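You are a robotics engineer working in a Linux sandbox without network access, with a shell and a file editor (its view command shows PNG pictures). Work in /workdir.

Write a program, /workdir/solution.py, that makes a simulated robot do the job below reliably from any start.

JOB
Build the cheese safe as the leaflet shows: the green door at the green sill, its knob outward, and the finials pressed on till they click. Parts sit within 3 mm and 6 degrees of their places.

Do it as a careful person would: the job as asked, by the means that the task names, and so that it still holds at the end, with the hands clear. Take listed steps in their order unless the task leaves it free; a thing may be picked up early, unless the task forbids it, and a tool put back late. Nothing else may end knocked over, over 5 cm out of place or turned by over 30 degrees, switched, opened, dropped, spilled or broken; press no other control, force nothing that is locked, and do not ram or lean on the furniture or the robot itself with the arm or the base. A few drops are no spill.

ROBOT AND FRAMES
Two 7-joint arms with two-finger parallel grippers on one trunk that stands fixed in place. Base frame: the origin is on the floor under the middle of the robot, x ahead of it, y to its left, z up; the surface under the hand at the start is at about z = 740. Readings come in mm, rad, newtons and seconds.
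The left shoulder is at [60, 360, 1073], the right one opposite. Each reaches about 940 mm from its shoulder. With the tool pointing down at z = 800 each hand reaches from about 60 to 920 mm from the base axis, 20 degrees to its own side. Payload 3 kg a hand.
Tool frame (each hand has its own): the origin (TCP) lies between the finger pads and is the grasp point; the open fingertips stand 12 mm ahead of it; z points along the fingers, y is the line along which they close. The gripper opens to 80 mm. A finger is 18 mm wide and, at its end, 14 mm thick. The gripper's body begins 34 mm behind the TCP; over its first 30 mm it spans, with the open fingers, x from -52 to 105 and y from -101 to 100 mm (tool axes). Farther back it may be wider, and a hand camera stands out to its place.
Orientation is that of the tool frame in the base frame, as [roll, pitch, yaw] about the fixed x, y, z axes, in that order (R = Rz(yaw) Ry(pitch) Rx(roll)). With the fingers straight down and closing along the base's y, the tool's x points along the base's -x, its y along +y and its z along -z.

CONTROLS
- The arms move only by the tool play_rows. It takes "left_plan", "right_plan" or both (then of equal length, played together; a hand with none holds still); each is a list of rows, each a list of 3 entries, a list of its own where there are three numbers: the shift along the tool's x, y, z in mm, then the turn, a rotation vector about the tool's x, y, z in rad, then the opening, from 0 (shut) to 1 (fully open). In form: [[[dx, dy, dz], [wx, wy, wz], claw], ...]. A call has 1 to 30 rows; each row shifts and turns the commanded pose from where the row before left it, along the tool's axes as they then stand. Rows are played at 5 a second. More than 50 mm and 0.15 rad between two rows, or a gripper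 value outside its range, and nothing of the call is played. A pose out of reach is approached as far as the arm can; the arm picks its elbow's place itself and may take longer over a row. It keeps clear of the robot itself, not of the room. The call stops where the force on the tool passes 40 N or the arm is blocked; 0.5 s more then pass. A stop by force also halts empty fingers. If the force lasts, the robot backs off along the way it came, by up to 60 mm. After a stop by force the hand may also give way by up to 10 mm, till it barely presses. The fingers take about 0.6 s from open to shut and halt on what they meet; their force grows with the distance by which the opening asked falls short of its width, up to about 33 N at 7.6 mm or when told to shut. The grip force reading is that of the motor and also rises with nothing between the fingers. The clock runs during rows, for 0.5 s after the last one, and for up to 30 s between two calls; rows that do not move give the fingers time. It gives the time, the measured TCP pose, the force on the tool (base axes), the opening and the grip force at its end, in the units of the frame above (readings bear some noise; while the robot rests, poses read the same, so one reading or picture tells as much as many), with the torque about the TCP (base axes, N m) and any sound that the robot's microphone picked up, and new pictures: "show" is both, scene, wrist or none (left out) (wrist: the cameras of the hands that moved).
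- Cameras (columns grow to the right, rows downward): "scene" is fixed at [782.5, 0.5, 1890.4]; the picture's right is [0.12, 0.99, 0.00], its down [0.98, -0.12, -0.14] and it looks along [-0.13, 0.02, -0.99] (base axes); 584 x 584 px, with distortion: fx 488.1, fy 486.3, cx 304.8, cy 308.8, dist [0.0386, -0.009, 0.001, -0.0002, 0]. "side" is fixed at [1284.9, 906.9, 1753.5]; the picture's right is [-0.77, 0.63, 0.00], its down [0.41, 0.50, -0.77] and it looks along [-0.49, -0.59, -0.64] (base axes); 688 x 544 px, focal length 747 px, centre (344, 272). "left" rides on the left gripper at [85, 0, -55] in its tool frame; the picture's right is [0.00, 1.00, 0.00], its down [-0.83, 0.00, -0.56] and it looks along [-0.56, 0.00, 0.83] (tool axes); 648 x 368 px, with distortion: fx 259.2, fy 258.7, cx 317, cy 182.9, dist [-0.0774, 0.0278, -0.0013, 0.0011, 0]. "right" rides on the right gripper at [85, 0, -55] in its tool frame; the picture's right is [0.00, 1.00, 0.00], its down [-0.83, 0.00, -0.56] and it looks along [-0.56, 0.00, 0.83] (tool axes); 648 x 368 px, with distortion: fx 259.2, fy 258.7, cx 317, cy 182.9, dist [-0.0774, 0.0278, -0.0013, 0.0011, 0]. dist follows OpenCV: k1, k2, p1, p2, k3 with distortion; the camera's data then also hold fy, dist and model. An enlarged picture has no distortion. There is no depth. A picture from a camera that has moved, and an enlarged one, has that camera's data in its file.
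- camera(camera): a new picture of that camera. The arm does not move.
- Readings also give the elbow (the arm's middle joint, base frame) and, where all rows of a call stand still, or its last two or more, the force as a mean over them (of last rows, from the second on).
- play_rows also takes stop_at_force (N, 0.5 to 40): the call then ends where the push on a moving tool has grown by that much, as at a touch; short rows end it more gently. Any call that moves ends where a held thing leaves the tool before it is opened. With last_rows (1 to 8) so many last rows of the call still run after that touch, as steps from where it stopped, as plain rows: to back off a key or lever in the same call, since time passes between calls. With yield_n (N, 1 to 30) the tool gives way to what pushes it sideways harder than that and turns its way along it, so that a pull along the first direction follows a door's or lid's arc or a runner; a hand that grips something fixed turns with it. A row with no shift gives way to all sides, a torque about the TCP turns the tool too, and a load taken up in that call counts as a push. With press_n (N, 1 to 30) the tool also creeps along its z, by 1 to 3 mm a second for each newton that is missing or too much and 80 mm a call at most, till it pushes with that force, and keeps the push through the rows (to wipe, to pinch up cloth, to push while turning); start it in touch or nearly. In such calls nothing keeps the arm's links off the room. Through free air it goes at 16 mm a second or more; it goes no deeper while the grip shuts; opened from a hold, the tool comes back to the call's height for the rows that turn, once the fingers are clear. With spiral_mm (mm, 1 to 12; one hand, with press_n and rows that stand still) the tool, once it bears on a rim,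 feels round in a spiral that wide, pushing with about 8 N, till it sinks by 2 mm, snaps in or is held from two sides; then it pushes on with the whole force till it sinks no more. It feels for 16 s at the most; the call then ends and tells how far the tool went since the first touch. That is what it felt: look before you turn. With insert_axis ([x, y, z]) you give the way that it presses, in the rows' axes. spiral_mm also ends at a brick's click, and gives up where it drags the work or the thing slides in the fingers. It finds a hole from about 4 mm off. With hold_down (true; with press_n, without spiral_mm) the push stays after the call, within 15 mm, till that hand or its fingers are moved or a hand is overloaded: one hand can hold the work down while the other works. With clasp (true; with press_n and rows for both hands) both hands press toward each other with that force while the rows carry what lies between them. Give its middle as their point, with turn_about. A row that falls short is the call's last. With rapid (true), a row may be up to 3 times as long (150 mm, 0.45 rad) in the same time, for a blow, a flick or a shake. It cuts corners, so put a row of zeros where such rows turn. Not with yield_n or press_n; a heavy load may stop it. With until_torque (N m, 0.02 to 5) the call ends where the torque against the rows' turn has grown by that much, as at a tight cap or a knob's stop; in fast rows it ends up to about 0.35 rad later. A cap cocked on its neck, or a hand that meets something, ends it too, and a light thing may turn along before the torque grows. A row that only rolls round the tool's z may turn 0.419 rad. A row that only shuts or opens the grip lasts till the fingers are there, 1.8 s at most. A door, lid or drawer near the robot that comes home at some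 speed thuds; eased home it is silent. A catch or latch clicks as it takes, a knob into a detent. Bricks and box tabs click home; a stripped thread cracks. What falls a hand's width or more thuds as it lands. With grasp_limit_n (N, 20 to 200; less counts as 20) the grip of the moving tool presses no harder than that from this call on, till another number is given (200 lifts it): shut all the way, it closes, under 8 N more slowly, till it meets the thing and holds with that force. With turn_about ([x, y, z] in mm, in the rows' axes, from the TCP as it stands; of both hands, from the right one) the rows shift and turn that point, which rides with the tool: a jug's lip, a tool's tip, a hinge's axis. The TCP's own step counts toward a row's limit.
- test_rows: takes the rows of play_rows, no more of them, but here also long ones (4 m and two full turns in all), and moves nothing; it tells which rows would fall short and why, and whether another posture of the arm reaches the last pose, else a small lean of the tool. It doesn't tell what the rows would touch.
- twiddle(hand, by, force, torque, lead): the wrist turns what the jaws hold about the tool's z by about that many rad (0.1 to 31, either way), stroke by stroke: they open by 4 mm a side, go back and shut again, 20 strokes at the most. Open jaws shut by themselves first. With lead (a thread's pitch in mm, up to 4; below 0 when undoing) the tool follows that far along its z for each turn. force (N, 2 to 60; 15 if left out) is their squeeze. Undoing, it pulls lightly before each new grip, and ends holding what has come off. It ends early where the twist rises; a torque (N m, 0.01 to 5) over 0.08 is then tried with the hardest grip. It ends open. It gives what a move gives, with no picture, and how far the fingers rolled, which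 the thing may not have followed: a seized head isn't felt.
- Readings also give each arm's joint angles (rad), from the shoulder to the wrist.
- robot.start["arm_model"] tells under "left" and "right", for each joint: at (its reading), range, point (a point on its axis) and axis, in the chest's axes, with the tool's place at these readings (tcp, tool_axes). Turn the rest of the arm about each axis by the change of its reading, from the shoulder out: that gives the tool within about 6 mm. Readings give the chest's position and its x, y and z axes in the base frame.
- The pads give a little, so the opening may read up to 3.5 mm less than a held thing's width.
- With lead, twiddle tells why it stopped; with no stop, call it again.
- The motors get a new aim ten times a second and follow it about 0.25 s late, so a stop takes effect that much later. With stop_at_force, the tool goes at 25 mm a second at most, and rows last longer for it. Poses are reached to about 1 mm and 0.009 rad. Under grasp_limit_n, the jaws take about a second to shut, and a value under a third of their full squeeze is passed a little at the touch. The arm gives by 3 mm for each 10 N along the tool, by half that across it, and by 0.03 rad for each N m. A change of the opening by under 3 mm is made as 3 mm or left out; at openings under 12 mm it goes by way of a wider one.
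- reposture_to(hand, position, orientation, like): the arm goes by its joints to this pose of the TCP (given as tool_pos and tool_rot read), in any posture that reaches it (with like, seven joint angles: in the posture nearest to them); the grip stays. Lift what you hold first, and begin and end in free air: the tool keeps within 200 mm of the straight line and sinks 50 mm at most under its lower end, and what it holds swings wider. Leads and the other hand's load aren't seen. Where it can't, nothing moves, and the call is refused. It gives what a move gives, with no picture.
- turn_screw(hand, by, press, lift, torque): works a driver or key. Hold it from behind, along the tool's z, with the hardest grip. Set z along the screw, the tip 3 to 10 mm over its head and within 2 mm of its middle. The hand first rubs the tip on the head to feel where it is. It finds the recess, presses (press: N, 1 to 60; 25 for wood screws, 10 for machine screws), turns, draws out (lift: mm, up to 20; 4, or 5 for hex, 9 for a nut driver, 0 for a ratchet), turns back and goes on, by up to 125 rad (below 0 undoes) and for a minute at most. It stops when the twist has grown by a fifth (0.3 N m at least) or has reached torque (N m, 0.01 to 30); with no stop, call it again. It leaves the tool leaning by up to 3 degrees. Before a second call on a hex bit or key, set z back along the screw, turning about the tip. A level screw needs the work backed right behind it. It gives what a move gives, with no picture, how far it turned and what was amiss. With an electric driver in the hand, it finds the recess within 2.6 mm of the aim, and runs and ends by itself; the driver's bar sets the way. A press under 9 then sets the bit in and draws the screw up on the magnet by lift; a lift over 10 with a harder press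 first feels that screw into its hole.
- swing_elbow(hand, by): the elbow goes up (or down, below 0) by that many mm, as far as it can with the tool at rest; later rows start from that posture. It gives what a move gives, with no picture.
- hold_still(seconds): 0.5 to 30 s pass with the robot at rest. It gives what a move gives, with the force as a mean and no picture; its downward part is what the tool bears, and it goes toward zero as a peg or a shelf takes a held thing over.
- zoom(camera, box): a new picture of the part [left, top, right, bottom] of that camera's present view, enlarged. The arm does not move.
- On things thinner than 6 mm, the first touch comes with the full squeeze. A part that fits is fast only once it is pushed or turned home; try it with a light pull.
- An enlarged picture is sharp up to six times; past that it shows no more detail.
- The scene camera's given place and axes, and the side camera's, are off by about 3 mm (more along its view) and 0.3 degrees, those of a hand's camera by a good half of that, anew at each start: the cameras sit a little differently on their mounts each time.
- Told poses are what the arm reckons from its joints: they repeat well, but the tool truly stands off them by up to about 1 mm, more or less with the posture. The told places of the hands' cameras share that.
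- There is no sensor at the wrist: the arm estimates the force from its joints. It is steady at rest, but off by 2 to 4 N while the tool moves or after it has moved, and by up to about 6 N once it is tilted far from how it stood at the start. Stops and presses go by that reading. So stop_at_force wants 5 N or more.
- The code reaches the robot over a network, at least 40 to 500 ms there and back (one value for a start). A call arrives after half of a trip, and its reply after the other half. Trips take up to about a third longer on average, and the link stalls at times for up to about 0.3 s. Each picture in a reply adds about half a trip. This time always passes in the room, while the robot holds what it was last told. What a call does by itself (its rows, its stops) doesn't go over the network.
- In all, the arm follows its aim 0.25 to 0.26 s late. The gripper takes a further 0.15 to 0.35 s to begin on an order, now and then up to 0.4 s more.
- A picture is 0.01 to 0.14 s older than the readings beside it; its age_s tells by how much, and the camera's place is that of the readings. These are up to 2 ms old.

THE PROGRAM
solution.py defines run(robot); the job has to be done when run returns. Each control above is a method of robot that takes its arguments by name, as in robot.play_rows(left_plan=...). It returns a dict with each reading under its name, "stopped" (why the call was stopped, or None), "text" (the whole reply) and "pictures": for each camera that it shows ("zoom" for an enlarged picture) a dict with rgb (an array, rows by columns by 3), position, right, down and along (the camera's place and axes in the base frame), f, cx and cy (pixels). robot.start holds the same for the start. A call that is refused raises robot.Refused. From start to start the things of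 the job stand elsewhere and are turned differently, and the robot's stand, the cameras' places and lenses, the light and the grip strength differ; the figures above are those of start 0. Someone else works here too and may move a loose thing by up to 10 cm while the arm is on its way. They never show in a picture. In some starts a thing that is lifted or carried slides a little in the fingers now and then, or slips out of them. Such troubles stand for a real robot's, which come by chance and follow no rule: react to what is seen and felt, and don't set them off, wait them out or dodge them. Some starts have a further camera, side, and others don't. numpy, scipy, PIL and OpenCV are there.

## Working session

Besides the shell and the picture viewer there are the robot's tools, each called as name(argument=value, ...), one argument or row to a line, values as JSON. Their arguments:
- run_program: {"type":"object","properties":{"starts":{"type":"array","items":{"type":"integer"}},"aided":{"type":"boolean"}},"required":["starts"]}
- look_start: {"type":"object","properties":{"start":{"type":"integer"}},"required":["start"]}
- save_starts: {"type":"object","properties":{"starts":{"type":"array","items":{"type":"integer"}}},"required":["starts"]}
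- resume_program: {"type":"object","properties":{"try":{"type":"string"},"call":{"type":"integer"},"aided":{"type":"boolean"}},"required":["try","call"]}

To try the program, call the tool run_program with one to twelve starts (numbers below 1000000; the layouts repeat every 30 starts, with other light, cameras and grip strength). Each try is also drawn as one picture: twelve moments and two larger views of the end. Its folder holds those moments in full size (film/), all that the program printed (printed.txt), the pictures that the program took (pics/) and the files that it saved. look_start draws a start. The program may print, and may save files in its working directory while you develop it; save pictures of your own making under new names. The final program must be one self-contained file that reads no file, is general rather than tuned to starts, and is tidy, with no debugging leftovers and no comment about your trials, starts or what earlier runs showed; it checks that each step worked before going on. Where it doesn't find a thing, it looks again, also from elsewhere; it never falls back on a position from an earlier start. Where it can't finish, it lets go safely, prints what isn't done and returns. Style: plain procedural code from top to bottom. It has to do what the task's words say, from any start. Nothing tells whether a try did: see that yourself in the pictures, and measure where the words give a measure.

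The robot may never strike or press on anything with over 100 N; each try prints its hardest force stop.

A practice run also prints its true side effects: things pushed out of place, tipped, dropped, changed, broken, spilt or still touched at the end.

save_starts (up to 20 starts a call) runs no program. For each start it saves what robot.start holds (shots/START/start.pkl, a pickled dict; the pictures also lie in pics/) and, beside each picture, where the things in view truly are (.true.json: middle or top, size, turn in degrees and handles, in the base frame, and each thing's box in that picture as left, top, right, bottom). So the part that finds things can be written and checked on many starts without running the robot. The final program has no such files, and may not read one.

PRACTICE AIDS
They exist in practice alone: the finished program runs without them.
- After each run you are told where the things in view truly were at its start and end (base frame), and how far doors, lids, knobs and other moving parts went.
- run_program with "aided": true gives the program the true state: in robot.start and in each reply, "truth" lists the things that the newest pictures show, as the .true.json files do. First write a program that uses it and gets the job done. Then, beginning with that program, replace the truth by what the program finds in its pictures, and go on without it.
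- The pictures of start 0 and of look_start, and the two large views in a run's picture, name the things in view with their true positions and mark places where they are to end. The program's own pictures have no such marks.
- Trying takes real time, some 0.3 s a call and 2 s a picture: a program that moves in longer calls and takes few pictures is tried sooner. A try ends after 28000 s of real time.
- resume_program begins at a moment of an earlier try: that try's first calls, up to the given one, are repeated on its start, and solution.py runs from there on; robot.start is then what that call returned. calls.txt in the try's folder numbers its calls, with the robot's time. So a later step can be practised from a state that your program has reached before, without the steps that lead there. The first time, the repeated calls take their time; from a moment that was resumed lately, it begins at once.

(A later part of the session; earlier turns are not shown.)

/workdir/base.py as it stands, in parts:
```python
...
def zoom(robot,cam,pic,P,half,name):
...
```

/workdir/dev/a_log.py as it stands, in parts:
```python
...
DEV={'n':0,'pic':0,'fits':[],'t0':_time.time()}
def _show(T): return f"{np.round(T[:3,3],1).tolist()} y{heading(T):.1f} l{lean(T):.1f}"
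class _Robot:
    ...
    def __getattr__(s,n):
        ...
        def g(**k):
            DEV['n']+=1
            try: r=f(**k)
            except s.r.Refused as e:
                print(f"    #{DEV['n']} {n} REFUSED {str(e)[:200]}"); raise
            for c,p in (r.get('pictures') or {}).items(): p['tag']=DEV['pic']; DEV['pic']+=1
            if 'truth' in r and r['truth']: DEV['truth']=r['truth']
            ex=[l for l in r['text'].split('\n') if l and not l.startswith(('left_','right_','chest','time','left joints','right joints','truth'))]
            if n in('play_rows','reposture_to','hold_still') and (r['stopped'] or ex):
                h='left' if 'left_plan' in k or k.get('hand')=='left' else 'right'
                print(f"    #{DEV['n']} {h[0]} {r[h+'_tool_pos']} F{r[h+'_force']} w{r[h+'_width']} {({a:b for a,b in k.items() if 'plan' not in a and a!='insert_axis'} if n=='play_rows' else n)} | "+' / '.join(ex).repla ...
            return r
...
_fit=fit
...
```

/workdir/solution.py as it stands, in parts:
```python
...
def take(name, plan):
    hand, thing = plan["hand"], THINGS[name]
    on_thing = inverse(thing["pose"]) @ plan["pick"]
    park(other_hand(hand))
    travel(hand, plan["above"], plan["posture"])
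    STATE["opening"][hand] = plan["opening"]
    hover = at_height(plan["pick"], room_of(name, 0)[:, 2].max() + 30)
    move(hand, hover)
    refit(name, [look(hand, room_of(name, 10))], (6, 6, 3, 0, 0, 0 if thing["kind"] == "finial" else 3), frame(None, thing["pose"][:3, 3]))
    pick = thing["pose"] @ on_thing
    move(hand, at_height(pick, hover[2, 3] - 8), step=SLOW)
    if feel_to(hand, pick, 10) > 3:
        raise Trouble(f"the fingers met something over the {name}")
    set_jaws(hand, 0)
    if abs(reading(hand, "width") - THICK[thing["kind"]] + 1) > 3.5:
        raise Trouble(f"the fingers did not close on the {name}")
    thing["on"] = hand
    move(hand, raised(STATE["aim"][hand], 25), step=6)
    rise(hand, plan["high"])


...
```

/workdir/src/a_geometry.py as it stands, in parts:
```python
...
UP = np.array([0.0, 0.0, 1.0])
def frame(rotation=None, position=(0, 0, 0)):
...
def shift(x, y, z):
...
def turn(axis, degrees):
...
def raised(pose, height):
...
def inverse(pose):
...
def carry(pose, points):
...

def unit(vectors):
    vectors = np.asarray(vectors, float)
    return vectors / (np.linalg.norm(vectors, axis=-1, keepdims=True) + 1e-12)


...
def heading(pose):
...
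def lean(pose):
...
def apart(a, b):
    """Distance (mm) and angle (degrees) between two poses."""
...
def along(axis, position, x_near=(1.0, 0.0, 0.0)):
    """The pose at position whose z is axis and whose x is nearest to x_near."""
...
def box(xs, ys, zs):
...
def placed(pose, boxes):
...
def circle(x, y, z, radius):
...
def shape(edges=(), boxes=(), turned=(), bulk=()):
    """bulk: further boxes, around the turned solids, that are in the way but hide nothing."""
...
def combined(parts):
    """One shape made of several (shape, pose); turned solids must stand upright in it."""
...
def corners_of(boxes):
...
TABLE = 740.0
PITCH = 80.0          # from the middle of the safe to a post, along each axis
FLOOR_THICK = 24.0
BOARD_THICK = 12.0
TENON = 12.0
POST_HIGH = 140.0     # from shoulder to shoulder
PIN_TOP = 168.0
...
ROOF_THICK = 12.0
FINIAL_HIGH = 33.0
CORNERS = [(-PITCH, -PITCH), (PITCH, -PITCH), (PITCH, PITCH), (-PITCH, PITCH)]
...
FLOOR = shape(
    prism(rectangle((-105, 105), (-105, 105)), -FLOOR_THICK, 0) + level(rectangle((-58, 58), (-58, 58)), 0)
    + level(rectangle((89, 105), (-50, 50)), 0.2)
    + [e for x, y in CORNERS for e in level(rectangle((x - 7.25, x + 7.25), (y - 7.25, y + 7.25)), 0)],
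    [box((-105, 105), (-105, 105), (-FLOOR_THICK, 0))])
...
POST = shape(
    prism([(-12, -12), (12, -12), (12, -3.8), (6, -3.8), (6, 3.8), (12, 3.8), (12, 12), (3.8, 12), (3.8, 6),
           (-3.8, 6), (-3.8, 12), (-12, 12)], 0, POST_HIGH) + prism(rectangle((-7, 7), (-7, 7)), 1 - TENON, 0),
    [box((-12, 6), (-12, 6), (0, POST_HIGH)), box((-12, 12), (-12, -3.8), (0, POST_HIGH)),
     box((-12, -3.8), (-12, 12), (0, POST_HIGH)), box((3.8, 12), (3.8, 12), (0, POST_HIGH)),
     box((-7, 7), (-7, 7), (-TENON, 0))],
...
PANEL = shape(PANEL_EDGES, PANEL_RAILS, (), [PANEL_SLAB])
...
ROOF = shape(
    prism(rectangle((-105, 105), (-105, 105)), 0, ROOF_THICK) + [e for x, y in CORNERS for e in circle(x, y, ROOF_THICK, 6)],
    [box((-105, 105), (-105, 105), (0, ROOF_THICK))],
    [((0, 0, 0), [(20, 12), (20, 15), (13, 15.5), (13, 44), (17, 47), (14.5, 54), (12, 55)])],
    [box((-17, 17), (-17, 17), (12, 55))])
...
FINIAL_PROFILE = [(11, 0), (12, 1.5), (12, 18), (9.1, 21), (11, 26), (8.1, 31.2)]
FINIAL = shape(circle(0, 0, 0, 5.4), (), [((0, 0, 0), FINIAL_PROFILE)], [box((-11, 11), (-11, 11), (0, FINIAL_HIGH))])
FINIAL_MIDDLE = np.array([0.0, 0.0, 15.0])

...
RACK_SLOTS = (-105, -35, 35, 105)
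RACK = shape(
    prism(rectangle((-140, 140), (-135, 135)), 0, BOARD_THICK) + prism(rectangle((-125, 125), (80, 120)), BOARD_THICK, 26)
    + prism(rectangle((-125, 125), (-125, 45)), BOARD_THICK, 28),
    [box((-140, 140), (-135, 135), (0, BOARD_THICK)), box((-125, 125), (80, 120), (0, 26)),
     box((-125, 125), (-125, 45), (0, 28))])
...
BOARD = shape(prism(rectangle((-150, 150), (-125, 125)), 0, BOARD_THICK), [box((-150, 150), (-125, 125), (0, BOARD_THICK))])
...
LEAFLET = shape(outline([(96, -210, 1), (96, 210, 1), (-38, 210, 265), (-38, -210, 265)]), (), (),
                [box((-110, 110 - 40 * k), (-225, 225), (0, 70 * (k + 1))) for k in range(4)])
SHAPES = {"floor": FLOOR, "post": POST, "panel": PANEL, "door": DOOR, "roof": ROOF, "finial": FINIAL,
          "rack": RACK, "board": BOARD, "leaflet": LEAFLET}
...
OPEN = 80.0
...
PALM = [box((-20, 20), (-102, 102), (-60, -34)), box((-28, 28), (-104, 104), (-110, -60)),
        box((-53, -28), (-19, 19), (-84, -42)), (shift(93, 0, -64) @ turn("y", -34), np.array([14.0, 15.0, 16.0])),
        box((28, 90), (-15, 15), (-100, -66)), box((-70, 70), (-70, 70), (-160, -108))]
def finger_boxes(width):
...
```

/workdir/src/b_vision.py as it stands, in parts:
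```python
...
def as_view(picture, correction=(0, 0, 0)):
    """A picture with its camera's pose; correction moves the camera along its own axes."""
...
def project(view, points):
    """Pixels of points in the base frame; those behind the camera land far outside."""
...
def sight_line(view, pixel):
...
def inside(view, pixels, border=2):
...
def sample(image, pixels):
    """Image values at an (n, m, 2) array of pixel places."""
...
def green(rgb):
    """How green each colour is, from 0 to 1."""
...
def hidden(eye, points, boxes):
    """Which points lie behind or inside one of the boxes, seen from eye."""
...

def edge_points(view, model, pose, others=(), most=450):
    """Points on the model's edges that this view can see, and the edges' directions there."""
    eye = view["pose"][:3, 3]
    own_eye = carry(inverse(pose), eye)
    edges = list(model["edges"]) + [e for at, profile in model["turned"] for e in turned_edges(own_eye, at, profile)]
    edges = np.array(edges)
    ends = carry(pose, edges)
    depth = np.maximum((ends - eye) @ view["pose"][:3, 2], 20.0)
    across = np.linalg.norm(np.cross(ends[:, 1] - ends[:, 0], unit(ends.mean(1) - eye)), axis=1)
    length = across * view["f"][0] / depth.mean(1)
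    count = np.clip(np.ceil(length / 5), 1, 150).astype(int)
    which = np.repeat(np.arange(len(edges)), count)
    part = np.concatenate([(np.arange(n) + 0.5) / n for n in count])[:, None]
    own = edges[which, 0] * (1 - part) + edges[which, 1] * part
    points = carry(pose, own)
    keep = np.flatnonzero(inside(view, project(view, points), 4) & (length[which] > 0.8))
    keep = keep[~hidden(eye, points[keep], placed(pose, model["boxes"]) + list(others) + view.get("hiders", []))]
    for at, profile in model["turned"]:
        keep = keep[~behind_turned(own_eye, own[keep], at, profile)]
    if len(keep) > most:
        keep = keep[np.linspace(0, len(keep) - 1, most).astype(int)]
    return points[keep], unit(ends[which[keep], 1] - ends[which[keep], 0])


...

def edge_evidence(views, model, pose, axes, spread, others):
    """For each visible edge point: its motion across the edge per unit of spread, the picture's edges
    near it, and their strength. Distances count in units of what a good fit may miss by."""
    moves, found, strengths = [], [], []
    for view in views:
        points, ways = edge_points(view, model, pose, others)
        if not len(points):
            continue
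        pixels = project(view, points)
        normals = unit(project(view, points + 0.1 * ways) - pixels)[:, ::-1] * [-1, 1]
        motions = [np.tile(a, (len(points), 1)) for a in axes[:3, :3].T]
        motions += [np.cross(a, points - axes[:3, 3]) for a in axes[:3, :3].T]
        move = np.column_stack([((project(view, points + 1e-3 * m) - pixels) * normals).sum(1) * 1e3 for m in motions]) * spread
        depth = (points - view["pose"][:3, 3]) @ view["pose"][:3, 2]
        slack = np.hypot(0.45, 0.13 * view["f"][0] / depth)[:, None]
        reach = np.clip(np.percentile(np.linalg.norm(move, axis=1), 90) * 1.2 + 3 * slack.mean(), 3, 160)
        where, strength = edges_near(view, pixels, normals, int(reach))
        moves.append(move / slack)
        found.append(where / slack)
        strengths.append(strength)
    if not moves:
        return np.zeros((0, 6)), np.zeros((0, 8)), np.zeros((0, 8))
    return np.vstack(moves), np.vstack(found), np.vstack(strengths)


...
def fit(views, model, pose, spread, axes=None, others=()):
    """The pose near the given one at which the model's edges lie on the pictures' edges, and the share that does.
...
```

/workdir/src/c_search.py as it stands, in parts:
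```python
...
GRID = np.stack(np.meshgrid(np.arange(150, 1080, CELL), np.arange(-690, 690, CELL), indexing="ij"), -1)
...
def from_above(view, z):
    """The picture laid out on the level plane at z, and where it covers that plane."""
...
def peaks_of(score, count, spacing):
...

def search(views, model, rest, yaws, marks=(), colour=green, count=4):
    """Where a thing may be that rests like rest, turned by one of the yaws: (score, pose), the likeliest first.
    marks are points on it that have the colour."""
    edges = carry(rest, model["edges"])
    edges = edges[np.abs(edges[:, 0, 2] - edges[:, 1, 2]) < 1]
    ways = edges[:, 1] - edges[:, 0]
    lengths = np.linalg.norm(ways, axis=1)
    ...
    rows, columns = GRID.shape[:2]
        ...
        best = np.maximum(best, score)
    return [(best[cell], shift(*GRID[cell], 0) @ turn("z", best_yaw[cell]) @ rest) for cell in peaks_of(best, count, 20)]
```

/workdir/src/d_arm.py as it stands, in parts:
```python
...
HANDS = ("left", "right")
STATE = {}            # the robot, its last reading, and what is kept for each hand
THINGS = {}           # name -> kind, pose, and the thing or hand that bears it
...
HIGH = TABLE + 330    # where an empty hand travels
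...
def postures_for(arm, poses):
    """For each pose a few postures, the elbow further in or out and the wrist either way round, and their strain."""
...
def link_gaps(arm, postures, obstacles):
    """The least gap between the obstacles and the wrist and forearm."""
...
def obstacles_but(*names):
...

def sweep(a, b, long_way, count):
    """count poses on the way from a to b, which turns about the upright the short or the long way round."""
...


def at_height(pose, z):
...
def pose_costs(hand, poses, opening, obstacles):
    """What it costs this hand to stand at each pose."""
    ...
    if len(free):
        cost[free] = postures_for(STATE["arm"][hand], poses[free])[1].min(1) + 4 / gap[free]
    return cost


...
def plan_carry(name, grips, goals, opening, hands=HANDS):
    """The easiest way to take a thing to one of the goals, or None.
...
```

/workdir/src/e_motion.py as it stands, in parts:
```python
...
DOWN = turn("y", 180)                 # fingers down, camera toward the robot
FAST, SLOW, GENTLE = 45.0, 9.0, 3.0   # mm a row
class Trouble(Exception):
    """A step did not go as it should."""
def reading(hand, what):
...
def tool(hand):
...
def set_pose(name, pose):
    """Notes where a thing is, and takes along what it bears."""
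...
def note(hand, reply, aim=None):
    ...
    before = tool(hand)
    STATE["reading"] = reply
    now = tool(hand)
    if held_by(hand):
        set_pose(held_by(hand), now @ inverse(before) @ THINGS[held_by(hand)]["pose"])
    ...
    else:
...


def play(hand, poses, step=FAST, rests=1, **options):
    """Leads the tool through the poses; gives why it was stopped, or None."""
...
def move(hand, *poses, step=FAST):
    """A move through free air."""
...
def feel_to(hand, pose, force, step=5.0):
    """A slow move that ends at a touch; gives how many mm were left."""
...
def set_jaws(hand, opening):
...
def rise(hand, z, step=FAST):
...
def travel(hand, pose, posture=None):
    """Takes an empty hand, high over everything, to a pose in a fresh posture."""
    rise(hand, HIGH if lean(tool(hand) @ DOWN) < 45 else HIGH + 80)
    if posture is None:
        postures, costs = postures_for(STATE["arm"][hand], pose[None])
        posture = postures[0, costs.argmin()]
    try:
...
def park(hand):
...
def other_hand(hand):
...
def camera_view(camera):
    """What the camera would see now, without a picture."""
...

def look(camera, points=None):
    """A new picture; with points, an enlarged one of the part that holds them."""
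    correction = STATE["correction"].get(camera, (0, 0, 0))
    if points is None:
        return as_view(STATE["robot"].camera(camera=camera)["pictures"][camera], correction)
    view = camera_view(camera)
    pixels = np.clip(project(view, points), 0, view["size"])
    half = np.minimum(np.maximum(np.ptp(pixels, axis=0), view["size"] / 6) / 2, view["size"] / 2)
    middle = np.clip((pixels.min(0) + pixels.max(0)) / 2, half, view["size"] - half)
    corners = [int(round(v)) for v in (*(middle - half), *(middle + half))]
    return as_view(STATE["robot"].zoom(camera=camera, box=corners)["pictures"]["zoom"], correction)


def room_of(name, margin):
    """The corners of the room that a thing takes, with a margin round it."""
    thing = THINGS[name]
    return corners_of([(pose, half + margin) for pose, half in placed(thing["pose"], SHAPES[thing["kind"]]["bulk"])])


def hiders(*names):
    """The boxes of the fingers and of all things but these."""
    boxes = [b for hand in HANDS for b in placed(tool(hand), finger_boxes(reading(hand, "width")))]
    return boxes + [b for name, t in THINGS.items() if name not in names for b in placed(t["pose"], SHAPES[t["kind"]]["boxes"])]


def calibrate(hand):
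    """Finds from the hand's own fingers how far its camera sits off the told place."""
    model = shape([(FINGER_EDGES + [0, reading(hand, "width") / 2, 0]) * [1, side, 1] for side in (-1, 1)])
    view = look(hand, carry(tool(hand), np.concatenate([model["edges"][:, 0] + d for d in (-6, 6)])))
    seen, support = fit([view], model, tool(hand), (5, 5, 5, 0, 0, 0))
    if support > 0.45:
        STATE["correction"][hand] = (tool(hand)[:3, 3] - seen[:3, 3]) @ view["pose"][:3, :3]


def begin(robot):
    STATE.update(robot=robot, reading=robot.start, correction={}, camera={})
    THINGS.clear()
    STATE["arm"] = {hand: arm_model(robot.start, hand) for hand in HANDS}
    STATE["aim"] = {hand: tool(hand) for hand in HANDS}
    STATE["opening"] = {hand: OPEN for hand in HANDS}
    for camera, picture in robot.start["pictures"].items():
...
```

```bash
cd /workdir && python - <<'EOF'
p='src/c_search.py'; s=open(p).read()
s=s.replace('''def search(views, model, rest, yaws, marks=(), colour=green, count=4):
    """Where a thing may be that rests like rest, turned by one of the yaws: (score, pose), the likeliest first.
    marks are points on it that have the colour."""''','''def search(views, model, rest, yaws, marks=(), colour=green, near=None):
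    """A few poses at which a thing may be that rests like rest, turned by one of the yaws; the likeliest first.
    marks are points on it that have the colour; near is a point and a radius."""''')
s=s.replace('''    return [(best[cell], shift(*GRID[cell], 0) @ turn("z", best_yaw[cell]) @ rest) for cell in peaks_of(best, count, 20)]
''','''    if near:
        best[np.linalg.norm(GRID - near[0][:2], axis=-1) > near[1]] = -np.inf
    return [shift(*GRID[cell], 0) @ turn("z", best_yaw[cell]) @ rest for cell in peaks_of(best, 4, 20)]


def colour_at(views, points, colour=green, boxes=()):
    """The mean of a colour measure at the points, over all views that see them."""
    values = [[]]
    for view in views:
        pixels = project(view, points)
        seen = inside(view, pixels) & ~hidden(view["pose"][:3, 3], points, list(boxes) + view.get("hiders", []))
        values.append(colour(sample(view["rgb"], pixels[None]))[0, seen])
    values = np.concatenate(values)
    return values.mean() if len(values) else 0.0


def green_spots(views, z, boxes):
    """The middles of finial-sized green spots near the plane at z that do not lie behind one of the boxes."""
    total, count = np.zeros((2,) + GRID.shape[:2], np.float32)
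    points = np.dstack([GRID, np.full(GRID.shape[:2], z)])
    for view in views:
        rgb, seen = from_above(view, z)
        value = green(rgb) * seen
        cells = np.nonzero(cv2.dilate(value, np.ones((3, 3))) > 0.3)
        seen[cells] &= ~hidden(view["pose"][:3, 3], points[cells], list(boxes) + view.get("hiders", []))
        total += value * seen
        count += seen
    value = total / np.maximum(count, 1.5)
    score = cv2.GaussianBlur(value, (0, 0), 2) - cv2.GaussianBlur(value, (0, 0), 8)
    return [points[cell] for cell in peaks_of(score, 8, 22) if score[cell] > 0.2]


def green_patch(view, point):
    """The green patch of the picture that lies nearest to the point, as a mask, or None."""
    mask = cv2.morphologyEx((green(cv2.GaussianBlur(view["rgb"], (0, 0), 1.2)) > 0.3).astype(np.uint8), cv2.MORPH_CLOSE, np.ones((7, 7)))
    count, labels, stats, middles = cv2.connectedComponentsWithStats(mask)
    scale = view["f"][0] / np.linalg.norm(point - view["pose"][:3, 3])
    fitting = [k for k in range(1, count) if 200 < stats[k, cv2.CC_STAT_AREA] / scale ** 2 < 2200]
    if not fitting:
        return None
    return labels == min(fitting, key=lambda k: np.linalg.norm(middles[k] - project(view, point)))


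def finial_overlap(view, mask, pose):
    """How well a finial at this pose would cover the mask, from 0 to 1."""
    rims = project(view, carry(pose, FINIAL_RIMS)) / 4
    drawn = np.zeros(mask.shape, np.uint8)
    for k in range(len(rims) - 1):
        cv2.fillConvexPoly(drawn, cv2.convexHull((rims[k:k + 2].reshape(-1, 2) * 16 - 8).astype(np.int32)), 1, shift=4)
    return (drawn & mask).sum() / max((drawn | mask).sum(), 1)


def finial_in(views, point):
    """The pose of the finial that the views show near the point, however it lies, or None."""
    masks = [green_patch(view, point) for view in views]
    if any(mask is None for mask in masks):
        return None
    lines = [sight_line(view, np.argwhere(mask).mean(0)[::-1] + 0.5) for view, mask in zip(views, masks)]
    across = [np.eye(3) - np.outer(line, line) for line in lines]
    middle = np.linalg.solve(sum(across) + 1e-3 * np.eye(3), sum(a @ view["pose"][:3, 3] for a, view in zip(across, views)) + 1e-3 * point)
    masks = [mask[2::4, 2::4].astype(np.uint8) for mask in masks]
    poses = [along((turn("z", yaw) @ turn("y", tip))[:3, 2], middle) @ shift(*-FINIAL_MIDDLE)
             for tip in range(0, 181, 15) for yaw in range(0, 360, 15 if 0 < tip < 180 else 360)]
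    poses.sort(key=lambda pose: -sum(finial_overlap(view, mask, pose) for view, mask in zip(views, masks)))
    flipped = [pose @ shift(*FINIAL_MIDDLE) @ turn("x", 180) @ shift(*-FINIAL_MIDDLE) for pose in poses[:2]]
    fits = [fit(views, FINIAL, pose, (3, 3, 3, 12, 12, 0), pose @ shift(*FINIAL_MIDDLE)) for pose in poses[:3] + flipped]
    pose, support = max(fits, key=lambda found: found[1])
    return pose if support > 0.35 else None


def agreement(views, model, pose, others=()):
    """The number of the model's edge points that the views bear out, less a toll on each one."""
    _, found, strengths = edge_evidence(views, model, pose, pose, np.full(6, 1e-6), others, most=5000)
    return ((strengths * np.exp(-0.5 * (found / 1.5) ** 2)).max(1) - 0.35).sum()
''')
open(p,'w').write(s)
p='src/b_vision.py'; s=open(p).read()
s=s.replace("def edge_points(view, model, pose, others=(), most=450):","def edge_points(view, model, pose, others, most):")
s=s.replace("def edge_evidence(views, model, pose, axes, spread, others):","def edge_evidence(views, model, pose, axes, spread, others, most=450):")
s=s.replace("edge_points(view, model, pose, others)\n","edge_points(view, model, pose, others, most)\n")
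open(p,'w').write(s)
p='src/a_geometry.py'; s=open(p).read()
s=s.replace('''FINIAL_MIDDLE = ''','''FINIAL_RIMS = np.array([circle(0, 0, z, radius) for radius, z in FINIAL_PROFILE])[:, :, 0]
FINIAL_MIDDLE = ''')
open(p,'w').write(s)

p='src/e_motion.py'; s=open(p).read()
a=s.index('def look(camera'); b=s.index('def calibrate')
s=s[:a]+'''def look(camera, points=None):
    """A new picture; with points, an enlarged one of the part that holds them."""
    if points is None:
        picture = STATE["robot"].camera(camera=camera)["pictures"][camera]
    else:
        view = camera_view(camera)
        pixels = np.clip(project(view, points), 0, view["size"])
        half = np.minimum(np.maximum(np.ptp(pixels, axis=0), view["size"] / 6) / 2, view["size"] / 2)
        middle = np.clip((pixels.min(0) + pixels.max(0)) / 2, half, view["size"] - half)
        corners = [int(round(v)) for v in (*(middle - half), *(middle + half))]
        picture = STATE["robot"].zoom(camera=camera, box=corners)["pictures"]["zoom"]
    view = as_view(picture, STATE["correction"].get(camera, (0, 0, 0)))
    view["hands"] = [b for hand in HANDS for b in placed(tool(hand), finger_boxes(reading(hand, "width")) + (PALM if hand != camera else []))]
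    view["hiders"] = view["hands"] + [b for name in map(held_by, HANDS) if name for b in boxes_of(name)]
    return view


def boxes_of(name, which="bulk"):
    return placed(THINGS[name]["pose"], SHAPES[THINGS[name]["kind"]][which])


def room_of(name, margin=0):
    """The corners of the room that a thing takes, with a margin round it."""
    return corners_of([(pose, half + margin) for pose, half in boxes_of(name)])


def look_round(points, count, hands=HANDS):
    """Enlarged pictures of the points from several sides, by the hand that gets there most easily."""
    middle, obstacles = points.mean(0), obstacles_but()
    poses = np.array([shift(middle[0], middle[1], max(HIGH, middle[2] + 170)) @ turn("z", yaw) @ shift(-back, 0, 0) @ DOWN
                      for yaw in range(0, 360, 30) for back in (-20, 40, 120)])
    eyes = carry_each(poses, STATE["camera"]["left"]["pose"][:3, 3])
    blockers = [b for b in obstacles if not hidden(middle, middle[None] + 1e-3, [(b[0], b[1] + 8)])[0]]
    unseen = np.array([hidden(eye, (points + middle) / 2, blockers).mean() for eye in eyes])
    costs = {hand: pose_costs(hand, poses, OPEN, obstacles) + 6 * unseen for hand in hands}
    hand = min(hands, key=lambda h: np.sort(np.minimum(costs[h], 9))[:12].sum())
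    cost, views = costs[hand], []
    park(other_hand(hand))
    STATE["opening"][hand] = OPEN
    for _ in range(count):
        best = np.argmin(cost + np.array([apart(tool(hand), pose)[1] for pose in poses]) / 400)
        if not np.isfinite(cost[best]):
            raise Trouble("no hand can look there")
        travel(hand, poses[best])
        views.append(look(hand, points))
        cost = cost + 20 * np.maximum(0.55 - np.linalg.norm(unit(eyes - middle) - unit(eyes[best] - middle), axis=1), 0)
    return views


'''+s[b:]
s=s.replace('''    seen, support = fit([view], model, tool(hand), (5, 5, 5, 0, 0, 0))''','''    seen, support = fit([dict(view, hiders=[])], model, tool(hand), (5, 5, 5, 0, 0, 0))''')
s=s.replace('''    STATE["reading"] = reply
''','''    STATE["reading"] = reply
    STATE["clicks"] += any(word in str(reply.get("heard")) for word in ("snap", "click"))
''')
s=s.replace("correction={}, camera={})","correction={}, camera={}, clicks=0)")
s=s.replace('''    rise(hand, HIGH if lean(tool(hand) @ DOWN) < 45 else HIGH + 80)
''','''    rise(hand, HIGH if lean(tool(hand) @ DOWN) < 45 else HIGH + 80)
    if abs(reading(hand, "width") - STATE["opening"][hand]) > 5:
        set_jaws(hand, STATE["opening"][hand])
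''')
open(p,'w').write(s)
p='src/a_geometry.py'; s=open(p).read()
s=s.replace('''def unit(vectors)''','''def carry_each(poses, point):
    return poses[:, :3, :3] @ point + poses[:, :3, 3]


def unit(vectors)''')
open(p,'w').write(s)
p='src/d_arm.py'; s=open(p).read()
s=s.replace('''        cost[free] = postures_for(STATE["arm"][hand], poses[free])[1].min(1) + 4 / gap[free]
''','''        postures, costs = postures_for(STATE["arm"][hand], poses[free])
        found = np.isfinite(costs)
        costs[found] += np.where(link_gaps(STATE["arm"][hand], postures[found], obstacles) > 10, 0, np.inf)
        cost[free] = costs.min(1) + 4 / gap[free]
''')
open(p,'w').write(s)
EOF
cat > src/f_find.py <<'EOF'


# ---------------------------------------------------------------- finding the things

# How each large thing is searched for: its shape, its height, its turns, and points on it of a known colour.
FULL_RACK = combined([(RACK, np.eye(4))] + [(model, shift(x, y, z)) for x in RACK_SLOTS for model, y, z in ((POST, 100, 26), (PANEL, -40, 12))])
SEARCHES = {
    "floor": (FLOOR, FLOOR_THICK, 360, [(97, y, 0) for y in range(-44, 45, 11)], green),
    "roof": (ROOF, BOARD_THICK + 10, 90, [(x, y, 55) for x in (-7, 7) for y in (-7, 7)], green),
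    "rack": (FULL_RACK, 0, 360, [(RACK_SLOTS[-1], y, 145) for y in range(-100, 21, 20)], green),
    "board": (BOARD, 0, 180, [], green),
    "leaflet": (LEAFLET, 0, 360, [(96 - 134 * k, y, 264 * k) for k in (0.1, 0.5, 0.9) for y in (-195, -100, 0, 100, 195)], white)}


def add_thing(name, kind, pose, on=None):
    THINGS[name] = {"kind": kind, "pose": pose, "on": on}


def named(*kinds):
    return [name for name, thing in THINGS.items() if thing["kind"] in kinds]


def built():
    return [name for name, thing in THINGS.items() if "seat" in thing]


def boxes_but(*names):
    """The boxes of all things that stand about, but these."""
    return [b for name, thing in THINGS.items() if name not in names + ("leaflet",) and thing["on"] not in HANDS for b in boxes_of(name)]


def survey(round_number=0):
    """Pictures of the whole table from both hands, which then stand aside, and from the fixed cameras."""
    views = []
    for hand, side in zip(HANDS, (1, -1)):
        park(other_hand(hand))
        STATE["opening"][hand] = OPEN
        for x, yaw in ((520, 0), (660, -160 * side)):
            travel(hand, shift(x, side * (200 + 90 * (round_number % 3)), HIGH + 110) @ turn("z", yaw) @ DOWN)
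            views.append(look(hand))
        park(hand)
    return views + [look(camera) for camera in STATE["camera"] if camera not in HANDS]


def find(kind, views, near=None):
    """The pose of a large thing, or None."""
    model, height, turns, marks, colour = SEARCHES[kind]
    found = []
    for guess in search(views, model, shift(0, 0, TABLE + height), range(0, turns, 3), marks, colour, near):
        pose, support = fit(views, model, guess, (8, 8, 3, 0, 0, 4))
        if support > 0.2 and (not marks or colour_at(views, carry(pose, marks), colour) > 0.25):
            found.append((support, pose))
    return max(found, key=lambda f: f[0])[1] if found else None


def find_finials(views):
    """Notes roughly where the loose finials are."""
    for name in named("finial"):
        if name not in built():
            del THINGS[name]
    sill = placed(THINGS["floor"]["pose"], [box((84, 110), (-55, 55), (-8, 8))])
    green_things = [(pose, half + 3) for name in named("door", "roof", "leaflet", "finial") for pose, half in boxes_of(name)]
    spots = green_spots(views, TABLE + 23, sill + green_things)
    for name, spot in zip([f"finial {k}" for k in range(1, 5) if f"finial {k}" not in THINGS], spots):
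        add_thing(name, "finial", shift(*(spot - FINIAL_MIDDLE)))


def find_everything():
    for round_number in range(3):
        views = survey(round_number)
        poses = {kind: find(kind, views) for kind in ("floor", "roof", "rack")}
        if all(pose is not None for pose in poses.values()):
            break
    else:
        raise Trouble("the floor, the roof and the rack were not all found")
    for kind, radius in (("board", 130), ("leaflet", 400)):
        poses[kind] = find(kind, views, (poses["roof"][:3, 3], radius))
    for kind, pose in poses.items():
        if pose is not None:
            add_thing(kind, kind, pose)
    for k, x in enumerate(RACK_SLOTS, 1):
        add_thing(f"post {k}", "post", poses["rack"] @ shift(x, 100, 26), "rack")
        add_thing(*((f"panel {k}", "panel") if k < 4 else ("door", "door")), poses["rack"] @ shift(x, -40, 12), "rack")
    find_finials(views)


def refit(name, views, spread, axes=None):
    """Puts right what is noted of a thing that should be about where it was."""
    thing = THINGS[name]
    if thing["on"] in HANDS:
        views = [dict(view, hiders=view["hands"]) for view in views]
    pose, support = fit(views, SHAPES[thing["kind"]], thing["pose"], spread, axes, boxes_but(name))
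    if support < 0.3:
        raise Trouble(f"the {name} is not where it was")
    set_pose(name, pose)


def refit_safe(views, spread=(5, 5, 2, 0, 0, 2.5)):
    floor = THINGS["floor"]["pose"]
    parts = ["floor"] + built()
    model = combined([(SHAPES[THINGS[name]["kind"]], inverse(floor) @ THINGS[name]["pose"]) for name in parts])
    pose, support = fit(views, model, floor, spread, None, boxes_but(*parts))
    if support < 0.3:
        raise Trouble("the safe is not where it was")
    set_pose("floor", pose)


def read_grooves(name, views):
    """Fits a standing post and finds which way its grooves face."""
    pose, others = THINGS[name]["pose"], boxes_but(name)
    fits = [fit(views, POST, pose @ turn("z", yaw), (6, 6, 3, 0, 0, 3), None, others) for yaw in (0, 90, 180, 270)]
    pose, support = max(fits, key=lambda found: agreement(views, POST, found[0], others))
    if support < 0.3:
        raise Trouble(f"the {name} is not where it was")
    set_pose(name, pose)


def inspect_finial(name):
    """Finds from two sides how a loose finial lies."""
    middle = carry(THINGS[name]["pose"], FINIAL_MIDDLE)
    pose = finial_in(look_round(middle + corners_of([box((-38, 38), (-38, 38), (-20, 20))]), 2), middle)
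    if pose is None:
        raise Trouble(f"the {name} is not where it was")
    set_pose(name, along(UP if lean(pose) < 8 else pose[:3, 2], pose[:3, 3], -UP if lean(pose) >= 8 else (1, 0, 0)))
EOF
cat > src/g_job.py <<'EOF'


# ---------------------------------------------------------------- the job

def spins(step):
    return np.array([turn("z", a) for a in range(0, 360, step)])


def grips_of(height, yaws, tilts, turns, offset=0):
    """Grips at a height on a thing's axis; tilt 0 is along that axis, and above 0 the camera dips."""
    return [(min((tilt / 25) ** 2, 4), shift(0, 0, height) @ turn("z", yaw) @ DOWN @ shift(offset, 0, 0) @ turn("y", tilt), turns)
            for yaw in yaws for tilt in tilts]


GRIPS = {"post": grips_of(135, (0, 90, 180, 270), (0, 15, 30, -15, -30), spins(360)),
         "panel": grips_of(129, (90,), (0, 10, 20, -15, -30), spins(180), 22),
         "door": grips_of(129, (90, 270), (0, 10, 20, -15, -30), spins(360), 24),
         "roof": grips_of(30, (0,), (0, 15, -15, -30), spins(90)),
         "finial": grips_of(17, (0,), (0, 20, -20, -40), spins(30))}
SIDE_GRIPS = grips_of(12, (0,), (-65, -78, -90, 50, 62), spins(30))
THICK = {"post": 24, "panel": 6, "door": 6, "roof": 26, "finial": 24}
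ROOF_TOP = POST_HIGH + ROOF_THICK
SEATS = {"post": [shift(x, y, 0) @ turn("z", 90 * k) for k, (x, y) in enumerate(CORNERS)],
         "panel": [turn("z", yaw) @ shift(PITCH, 0, 0) for yaw in (90, 180, 270)],
         "door": [shift(PITCH, 0, 0)],
         "roof": [shift(0, 0, POST_HIGH)],
         "finial": [shift(x, y, ROOF_TOP) for x, y in CORNERS]}
LEDGES = [turn("z", yaw) @ shift(82, y, ROOF_TOP) for yaw in (0, 90, 180, 270) for y in (-25, 25)]
# How high over its seat a part may first touch, and from how high it is measured against the safe.
ENTRY = {"post": TENON, "panel": PIN_TOP, "door": PIN_TOP, "roof": PIN_TOP - POST_HIGH, "finial": PIN_TOP - ROOF_TOP}
HOVER = {"post": 60, "panel": PIN_TOP + 12, "door": PIN_TOP + 12, "roof": 45, "finial": 30}
# How far a part may sit off in the fingers (tool axes, mm and degrees).
PLAY = {"post": (2.5, 1.5, 4, 1, 3, 1), "panel": (3, 1.5, 3, 1, 3, 1), "door": (3, 1.5, 3, 1, 3, 1),
        "roof": (3, 2, 3, 2, 3, 4), "finial": (3, 2, 3, 2, 6, 2)}
PROBES = [(0, 0), (0, 0), (1.5, 0), (-1.5, 0), (0, 1.5), (0, -1.5), (3, 0), (-3, 0)]


def free_seats(kind):
    taken = [THINGS[name].get("seat") for name in named(kind)]
    return [k for k in range(len(SEATS[kind])) if k not in taken]


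def move_held(name, pose, step=FAST):
    """Moves the hand so that the thing it holds comes to the pose."""
    hand = THINGS[name]["on"]
    move(hand, pose @ inverse(THINGS[name]["pose"]) @ tool(hand), step=step)


def take(name, plan):
    """Picks a thing up as planned, after a last look at it."""
    hand, thing = plan["hand"], THINGS[name]
    on_thing = inverse(thing["pose"]) @ plan["pick"]
    park(other_hand(hand))
    STATE["opening"][hand] = plan["opening"]
    travel(hand, plan["above"], plan["posture"])
    hover = at_height(plan["pick"], room_of(name)[:, 2].max() + 32)
    move(hand, hover, step=30)
    lying = lean(thing["pose"]) > 8
    refit(name, [look(hand, room_of(name, 10))], (6, 6, 3, 0, 0, 0 if thing["kind"] == "finial" and not lying else 4),
          frame(None, room_of(name).mean(0)))
    pick = thing["pose"] @ on_thing
    move(hand, at_height(pick, hover[2, 3] - 10), step=SLOW)
    if feel_to(hand, pick, 10) > 3:
        raise Trouble(f"the fingers met something over the {name}")
    set_jaws(hand, 0)
    if abs(reading(hand, "width") - THICK[thing["kind"]] + 1) > 3.5:
        raise Trouble(f"the fingers did not close on the {name}")
    thing.update(on=hand, pose=tool(hand) @ inverse(on_thing))
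    move(hand, raised(STATE["aim"][hand], 25), step=6)
    rise(hand, plan["high"])


def bring(name, plan, goal):
    hand = plan["hand"]
    place = goal @ inverse(THINGS[name]["pose"]) @ tool(hand)
    move(hand, *sweep(STATE["aim"][hand], at_height(place, plan["high"]), plan["long_way"], 8))


def measure(name, seat, height):
    """Hovers over the seat and measures the held part and the safe in the same picture."""
    hand, kind = THINGS[name]["on"], THINGS[name]["kind"]
    goal = THINGS["floor"]["pose"] @ seat
    target = carry(goal, corners_of([box((-60, 60), (-60, 60), (0, ENTRY[kind]))]))
    views = [look(hand, target)] if kind == "finial" else []
    move_held(name, raised(goal, height), 25)
    views.append(look(hand, np.vstack([room_of(name, 8), target])))
    refit(name, views[-1:], PLAY[kind], tool(hand))
    if kind != "roof":
        refit_safe(views)


def lower(name, goal, entry):
    """Lowers the held thing from over the goal till it touches; gives how far over the goal it stopped."""
    thing, hand = THINGS[name], THINGS[name]["on"]
    over = raised(goal, entry + 4)
    move_held(name, over, 12)
    miss = (over[:3, 3] - thing["pose"][:3, 3]) * [1, 1, 0]
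    if np.abs(miss).max() > 0.6:
        move(hand, shift(*miss) @ STATE["aim"][hand])
    feel_to(hand, raised(STATE["aim"][hand], -entry - 10), 8)
    return thing["pose"][2, 3] - goal[2, 3]


def let_go(name, opening, on):
    hand = THINGS[name]["on"]
    THINGS[name]["on"] = on
    set_jaws(hand, opening)
    move(hand, raised(STATE["aim"][hand], 40), step=SLOW)


def press(hand, clicks, forces):
    """Pushes down from a light touch, harder and harder, till there is one more click."""
    touch = STATE["aim"][hand]
    for force in forces:
        if STATE["clicks"] == clicks:
            play(hand, [raised(touch, -force * 0.3)], step=1.5)
    play(hand, [touch], step=GENTLE)
    return STATE["clicks"] > clicks


def press_head(name, hand):
    """Presses a finial that sits on its pin home with the shut fingertips."""
    head = carry(THINGS[name]["pose"], [0, 0, FINIAL_HIGH + 12])
    poses = np.array([shift(*head) @ turn("z", yaw) @ DOWN @ turn("y", tilt) for tilt in (0, 15, -15, -30) for yaw in range(0, 360, 30)])
    costs = pose_costs(hand, poses, 0, obstacles_but(name)) + np.repeat([0, 1, 1, 3], 12)
    pose, clicks = poses[costs.argmin()], STATE["clicks"]
    STATE["opening"][hand] = 0
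    travel(hand, at_height(pose, HIGH))
    move(hand, raised(pose, 15), step=25)
    feel_to(hand, raised(pose, -4), 6, GENTLE)
    clicked = press(hand, clicks, (22, 30, 38, 48))
    move(hand, raised(STATE["aim"][hand], 30), step=SLOW)
    return clicked


def set_in(name, plan):
    """Carries the held part to its seat and feels it in."""
    hand, thing, clicks = plan["hand"], THINGS[name], STATE["clicks"]
    kind = thing["kind"]
    seat = inverse(THINGS["floor"]["pose"]) @ plan["place"] @ inverse(plan["grip"])
    bring(name, plan, THINGS["floor"]["pose"] @ seat)
    for attempt, probe in enumerate(PROBES):
        if attempt < 2 or attempt % 2 == 0:
            measure(name, seat, HOVER[kind] + 7 * (attempt % 3))
        goal = THINGS["floor"]["pose"] @ seat
        side = unit(tool(hand)[:3, 1] * [1, 1, 0])
        if lower(name, shift(*(probe[0] * np.cross(side, UP) + probe[1] * side)) @ goal, ENTRY[kind]) < 6:
            break
        move(hand, raised(STATE["aim"][hand], goal[2, 3] + ENTRY[kind] + 6 - thing["pose"][2, 3]), step=SLOW)
    else:
        raise Trouble(f"the {name} would not go in")
    clicked = kind != "finial" or press(hand, clicks, (20, 28, 35))
    let_go(name, plan["opening"], "floor")
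    thing.update(pose=goal, seat=plan["label"])
    if not clicked and not press_head(name, hand):
        raise Trouble(f"the {name} did not click")


def set_down(name, plan):
    """Carries the held thing to the planned spot and sets it down there."""
    goal = plan["place"] @ inverse(plan["grip"])
    bring(name, plan, goal)
    move_held(name, raised(goal, 30), 25)
    refit(name, [look(plan["hand"], room_of(name, 10))], PLAY[THINGS[name]["kind"]], tool(plan["hand"]))
    lower(name, goal, 4)
    let_go(name, plan["opening"], None)


def put_in_place(name):
    thing = THINGS[name]
    kind, floor = thing["kind"], THINGS["floor"]["pose"]
    if kind == "finial":
        inspect_finial(name)
    if kind == "roof":
        refit_safe(look_round(room_of("floor") + [0, 0, 100], 2, [plan_carry(name, GRIPS[kind], [(0, floor @ SEATS[kind][0], 0)], 50)["hand"]]))
    grips = GRIPS[kind] if lean(thing["pose"]) < 8 else SIDE_GRIPS
    goals = [(0, floor @ SEATS[kind][k], k) for k in free_seats(kind)]
    plan = plan_carry(name, grips, goals, THICK[kind] + 22) if lean(thing["pose"]) < 8 else None
    if plan is None and kind == "finial":
        plan = plan_carry(name, grips, [(0, floor @ ledge, None) for ledge in LEDGES], THICK[kind] + 16)
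    if plan is None:
        raise Trouble(f"there is no way to put the {name} in place")
    take(name, plan)
    if plan["label"] is None:
        set_down(name, plan)
    else:
        set_in(name, plan)


def draw_floor_near():
    """Slides the floor to the middle between rack and roof board, near enough for both arms."""
    floor, rack = THINGS["floor"]["pose"], THINGS["rack"]["pose"]
    middle = (rack[:3, 3] + THINGS["roof"]["pose"][:3, 3]) / 2
    if floor[0, 3] < max(rack[0, 3] - 25, 640):
        return
    home = shift(max(rack[0, 3] - 35, 600), middle[1], floor[2, 3]) @ turn("z", heading(rack) + np.round((heading(floor) - heading(rack)) / 90) * 90)
    grips = np.array([shift(0, 0, 12) @ turn("z", yaw) @ DOWN for yaw in (0, 90, 180, 270)])
    costs = np.array([pose_costs(hand, raised(floor, 8) @ grips, OPEN, obstacles_but("floor")) + pose_costs(hand, raised(home, 8) @ grips, OPEN, obstacles_but("floor"))
                      for hand in HANDS])
    which, best = np.unravel_index(costs.argmin(), costs.shape)
    hand, grip = HANDS[which], grips[best]
    park(other_hand(hand))
    STATE["opening"][hand] = OPEN
    travel(hand, at_height(home @ grip, HIGH))
    move(hand, raised(floor @ grip, 190))
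    refit_safe([look(hand, room_of("floor", 20))], (8, 8, 3, 0, 0, 3))
    floor = THINGS["floor"]["pose"]
    move(hand, raised(floor @ grip, 15), step=30)
    feel_to(hand, raised(floor @ grip, -6), 6, GENTLE)
    play(hand, [], rests=5, press_n=15)
    before = tool(hand)
    play(hand, [home @ inverse(floor) @ STATE["aim"][hand]], step=5, press_n=15)
    moved = tool(hand) @ inverse(before) @ floor
    set_pose("floor", shift(*moved[:2, 3], floor[2, 3]) @ turn("z", heading(moved)))
    move(hand, raised(STATE["aim"][hand], 20), step=SLOW)
    move(hand, raised(STATE["aim"][hand], 170))
    refit_safe([look(hand, room_of("floor", 20))], (12, 12, 3, 0, 0, 6))


def run(robot):
    begin(robot)
    for hand in HANDS:
        calibrate(hand)
    find_everything()
    draw_floor_near()
    views = look_round(np.vstack([room_of(name) for name in named("post")]), 2)
    for name in named("post"):
        read_grooves(name, views)
    for kind in ("post", "panel", "door", "roof", "finial"):
        for name in named(kind):
            while name not in built():
                put_in_place(name)
    for hand in HANDS:
        park(hand)
EOF
cat > dev/c_diag.py <<'EOF'
def _truth_dump(tag):
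    t=[]
    for c in STATE['camera']:
        if c not in HANDS: STATE['robot'].camera(camera=c); t+=DEV['truth'] or []
    t={(x['name'],str(x.get('centre'))):x for x in t}.values()
    print('TRUTH',tag,'; '.join(f"{x['name'].split()[-1]} {[int(v) for v in x['centre']]} {x.get('yaw'):.0f}"+(f" t{x['tilt']}" if x.get('tilt') else '') for x in t if 'centre' in x and x['name'].split()[-1] in('floor','post','panel','door','roof','finial','board','leaflet')))
_fe=find_everything
def find_everything():
    DEV['quiet']=True; _fe(); DEV['quiet']=False
    print('FOUND','; '.join(f"{n} {_show(t['pose'])}" for n,t in THINGS.items() if t['on']!='rack'))
_find=find
def find(kind,views,near=None):
    P=_find(kind,views,near)
    m=SEARCHES[kind]
    print('    find',kind,None if P is None else (round(_fit(views,m[0],P,(1,1,1,0,0,.5))[1],2), round(colour_at(views,carry(P,m[3]),m[4]),2) if m[3] else ''))
    return P
_rg=read_grooves
def read_grooves(name,views):
    DEV['quiet']=True; _rg(name,views); DEV['quiet']=False
    P=THINGS[name]['pose']; print('    grooves',name,_show(P),[round(agreement(views,POST,P@turn('z',a),boxes_but(name))) for a in (0,90,180,270)])
_fi=finial_in
def finial_in(views,point):
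    DEV['quiet']=True; P=_fi(views,point); DEV['quiet']=False
    print('    finial_in',[v['tag'] for v in views],np.round(point).tolist(),None if P is None else (np.round(carry(P,[0,0,16.5]),1).tolist(),np.round(P[:3,2],2).tolist(),round(_fit(views,FINIAL,P,(1,1,1,1,1,0))[1],2)))
    return P
EOF
cat > dev/d_stop.py <<'EOF'
_run2=_run
def _run(robot):
    try: _run2(robot)
    except Trouble as e:
        print('TROUBLE',e); _truth_dump('at trouble')
        for h in HANDS: look(h)
EOF
sed -i "s/'left joints','right joints','truth'))\]/'left joints','right joints','truth','stops so far'))]\n            if 'heard' in r['text'] and not DEV.get('hk'): DEV['hk']=1; print('KEYS',{k:v for k,v in r.items() if k not in('text','pictures','truth') and not k.startswith(('left','right','chest'))})/" dev/a_log.py
sed -i "s/replace(\"; the commanded pose now lies on the row's line\",'')/replace(\"; the commanded pose now lies on the row's line, as far along as the tool got\",'')/" dev/a_log.py
./build.sh a c d
```

```text
1391 solution.py
```

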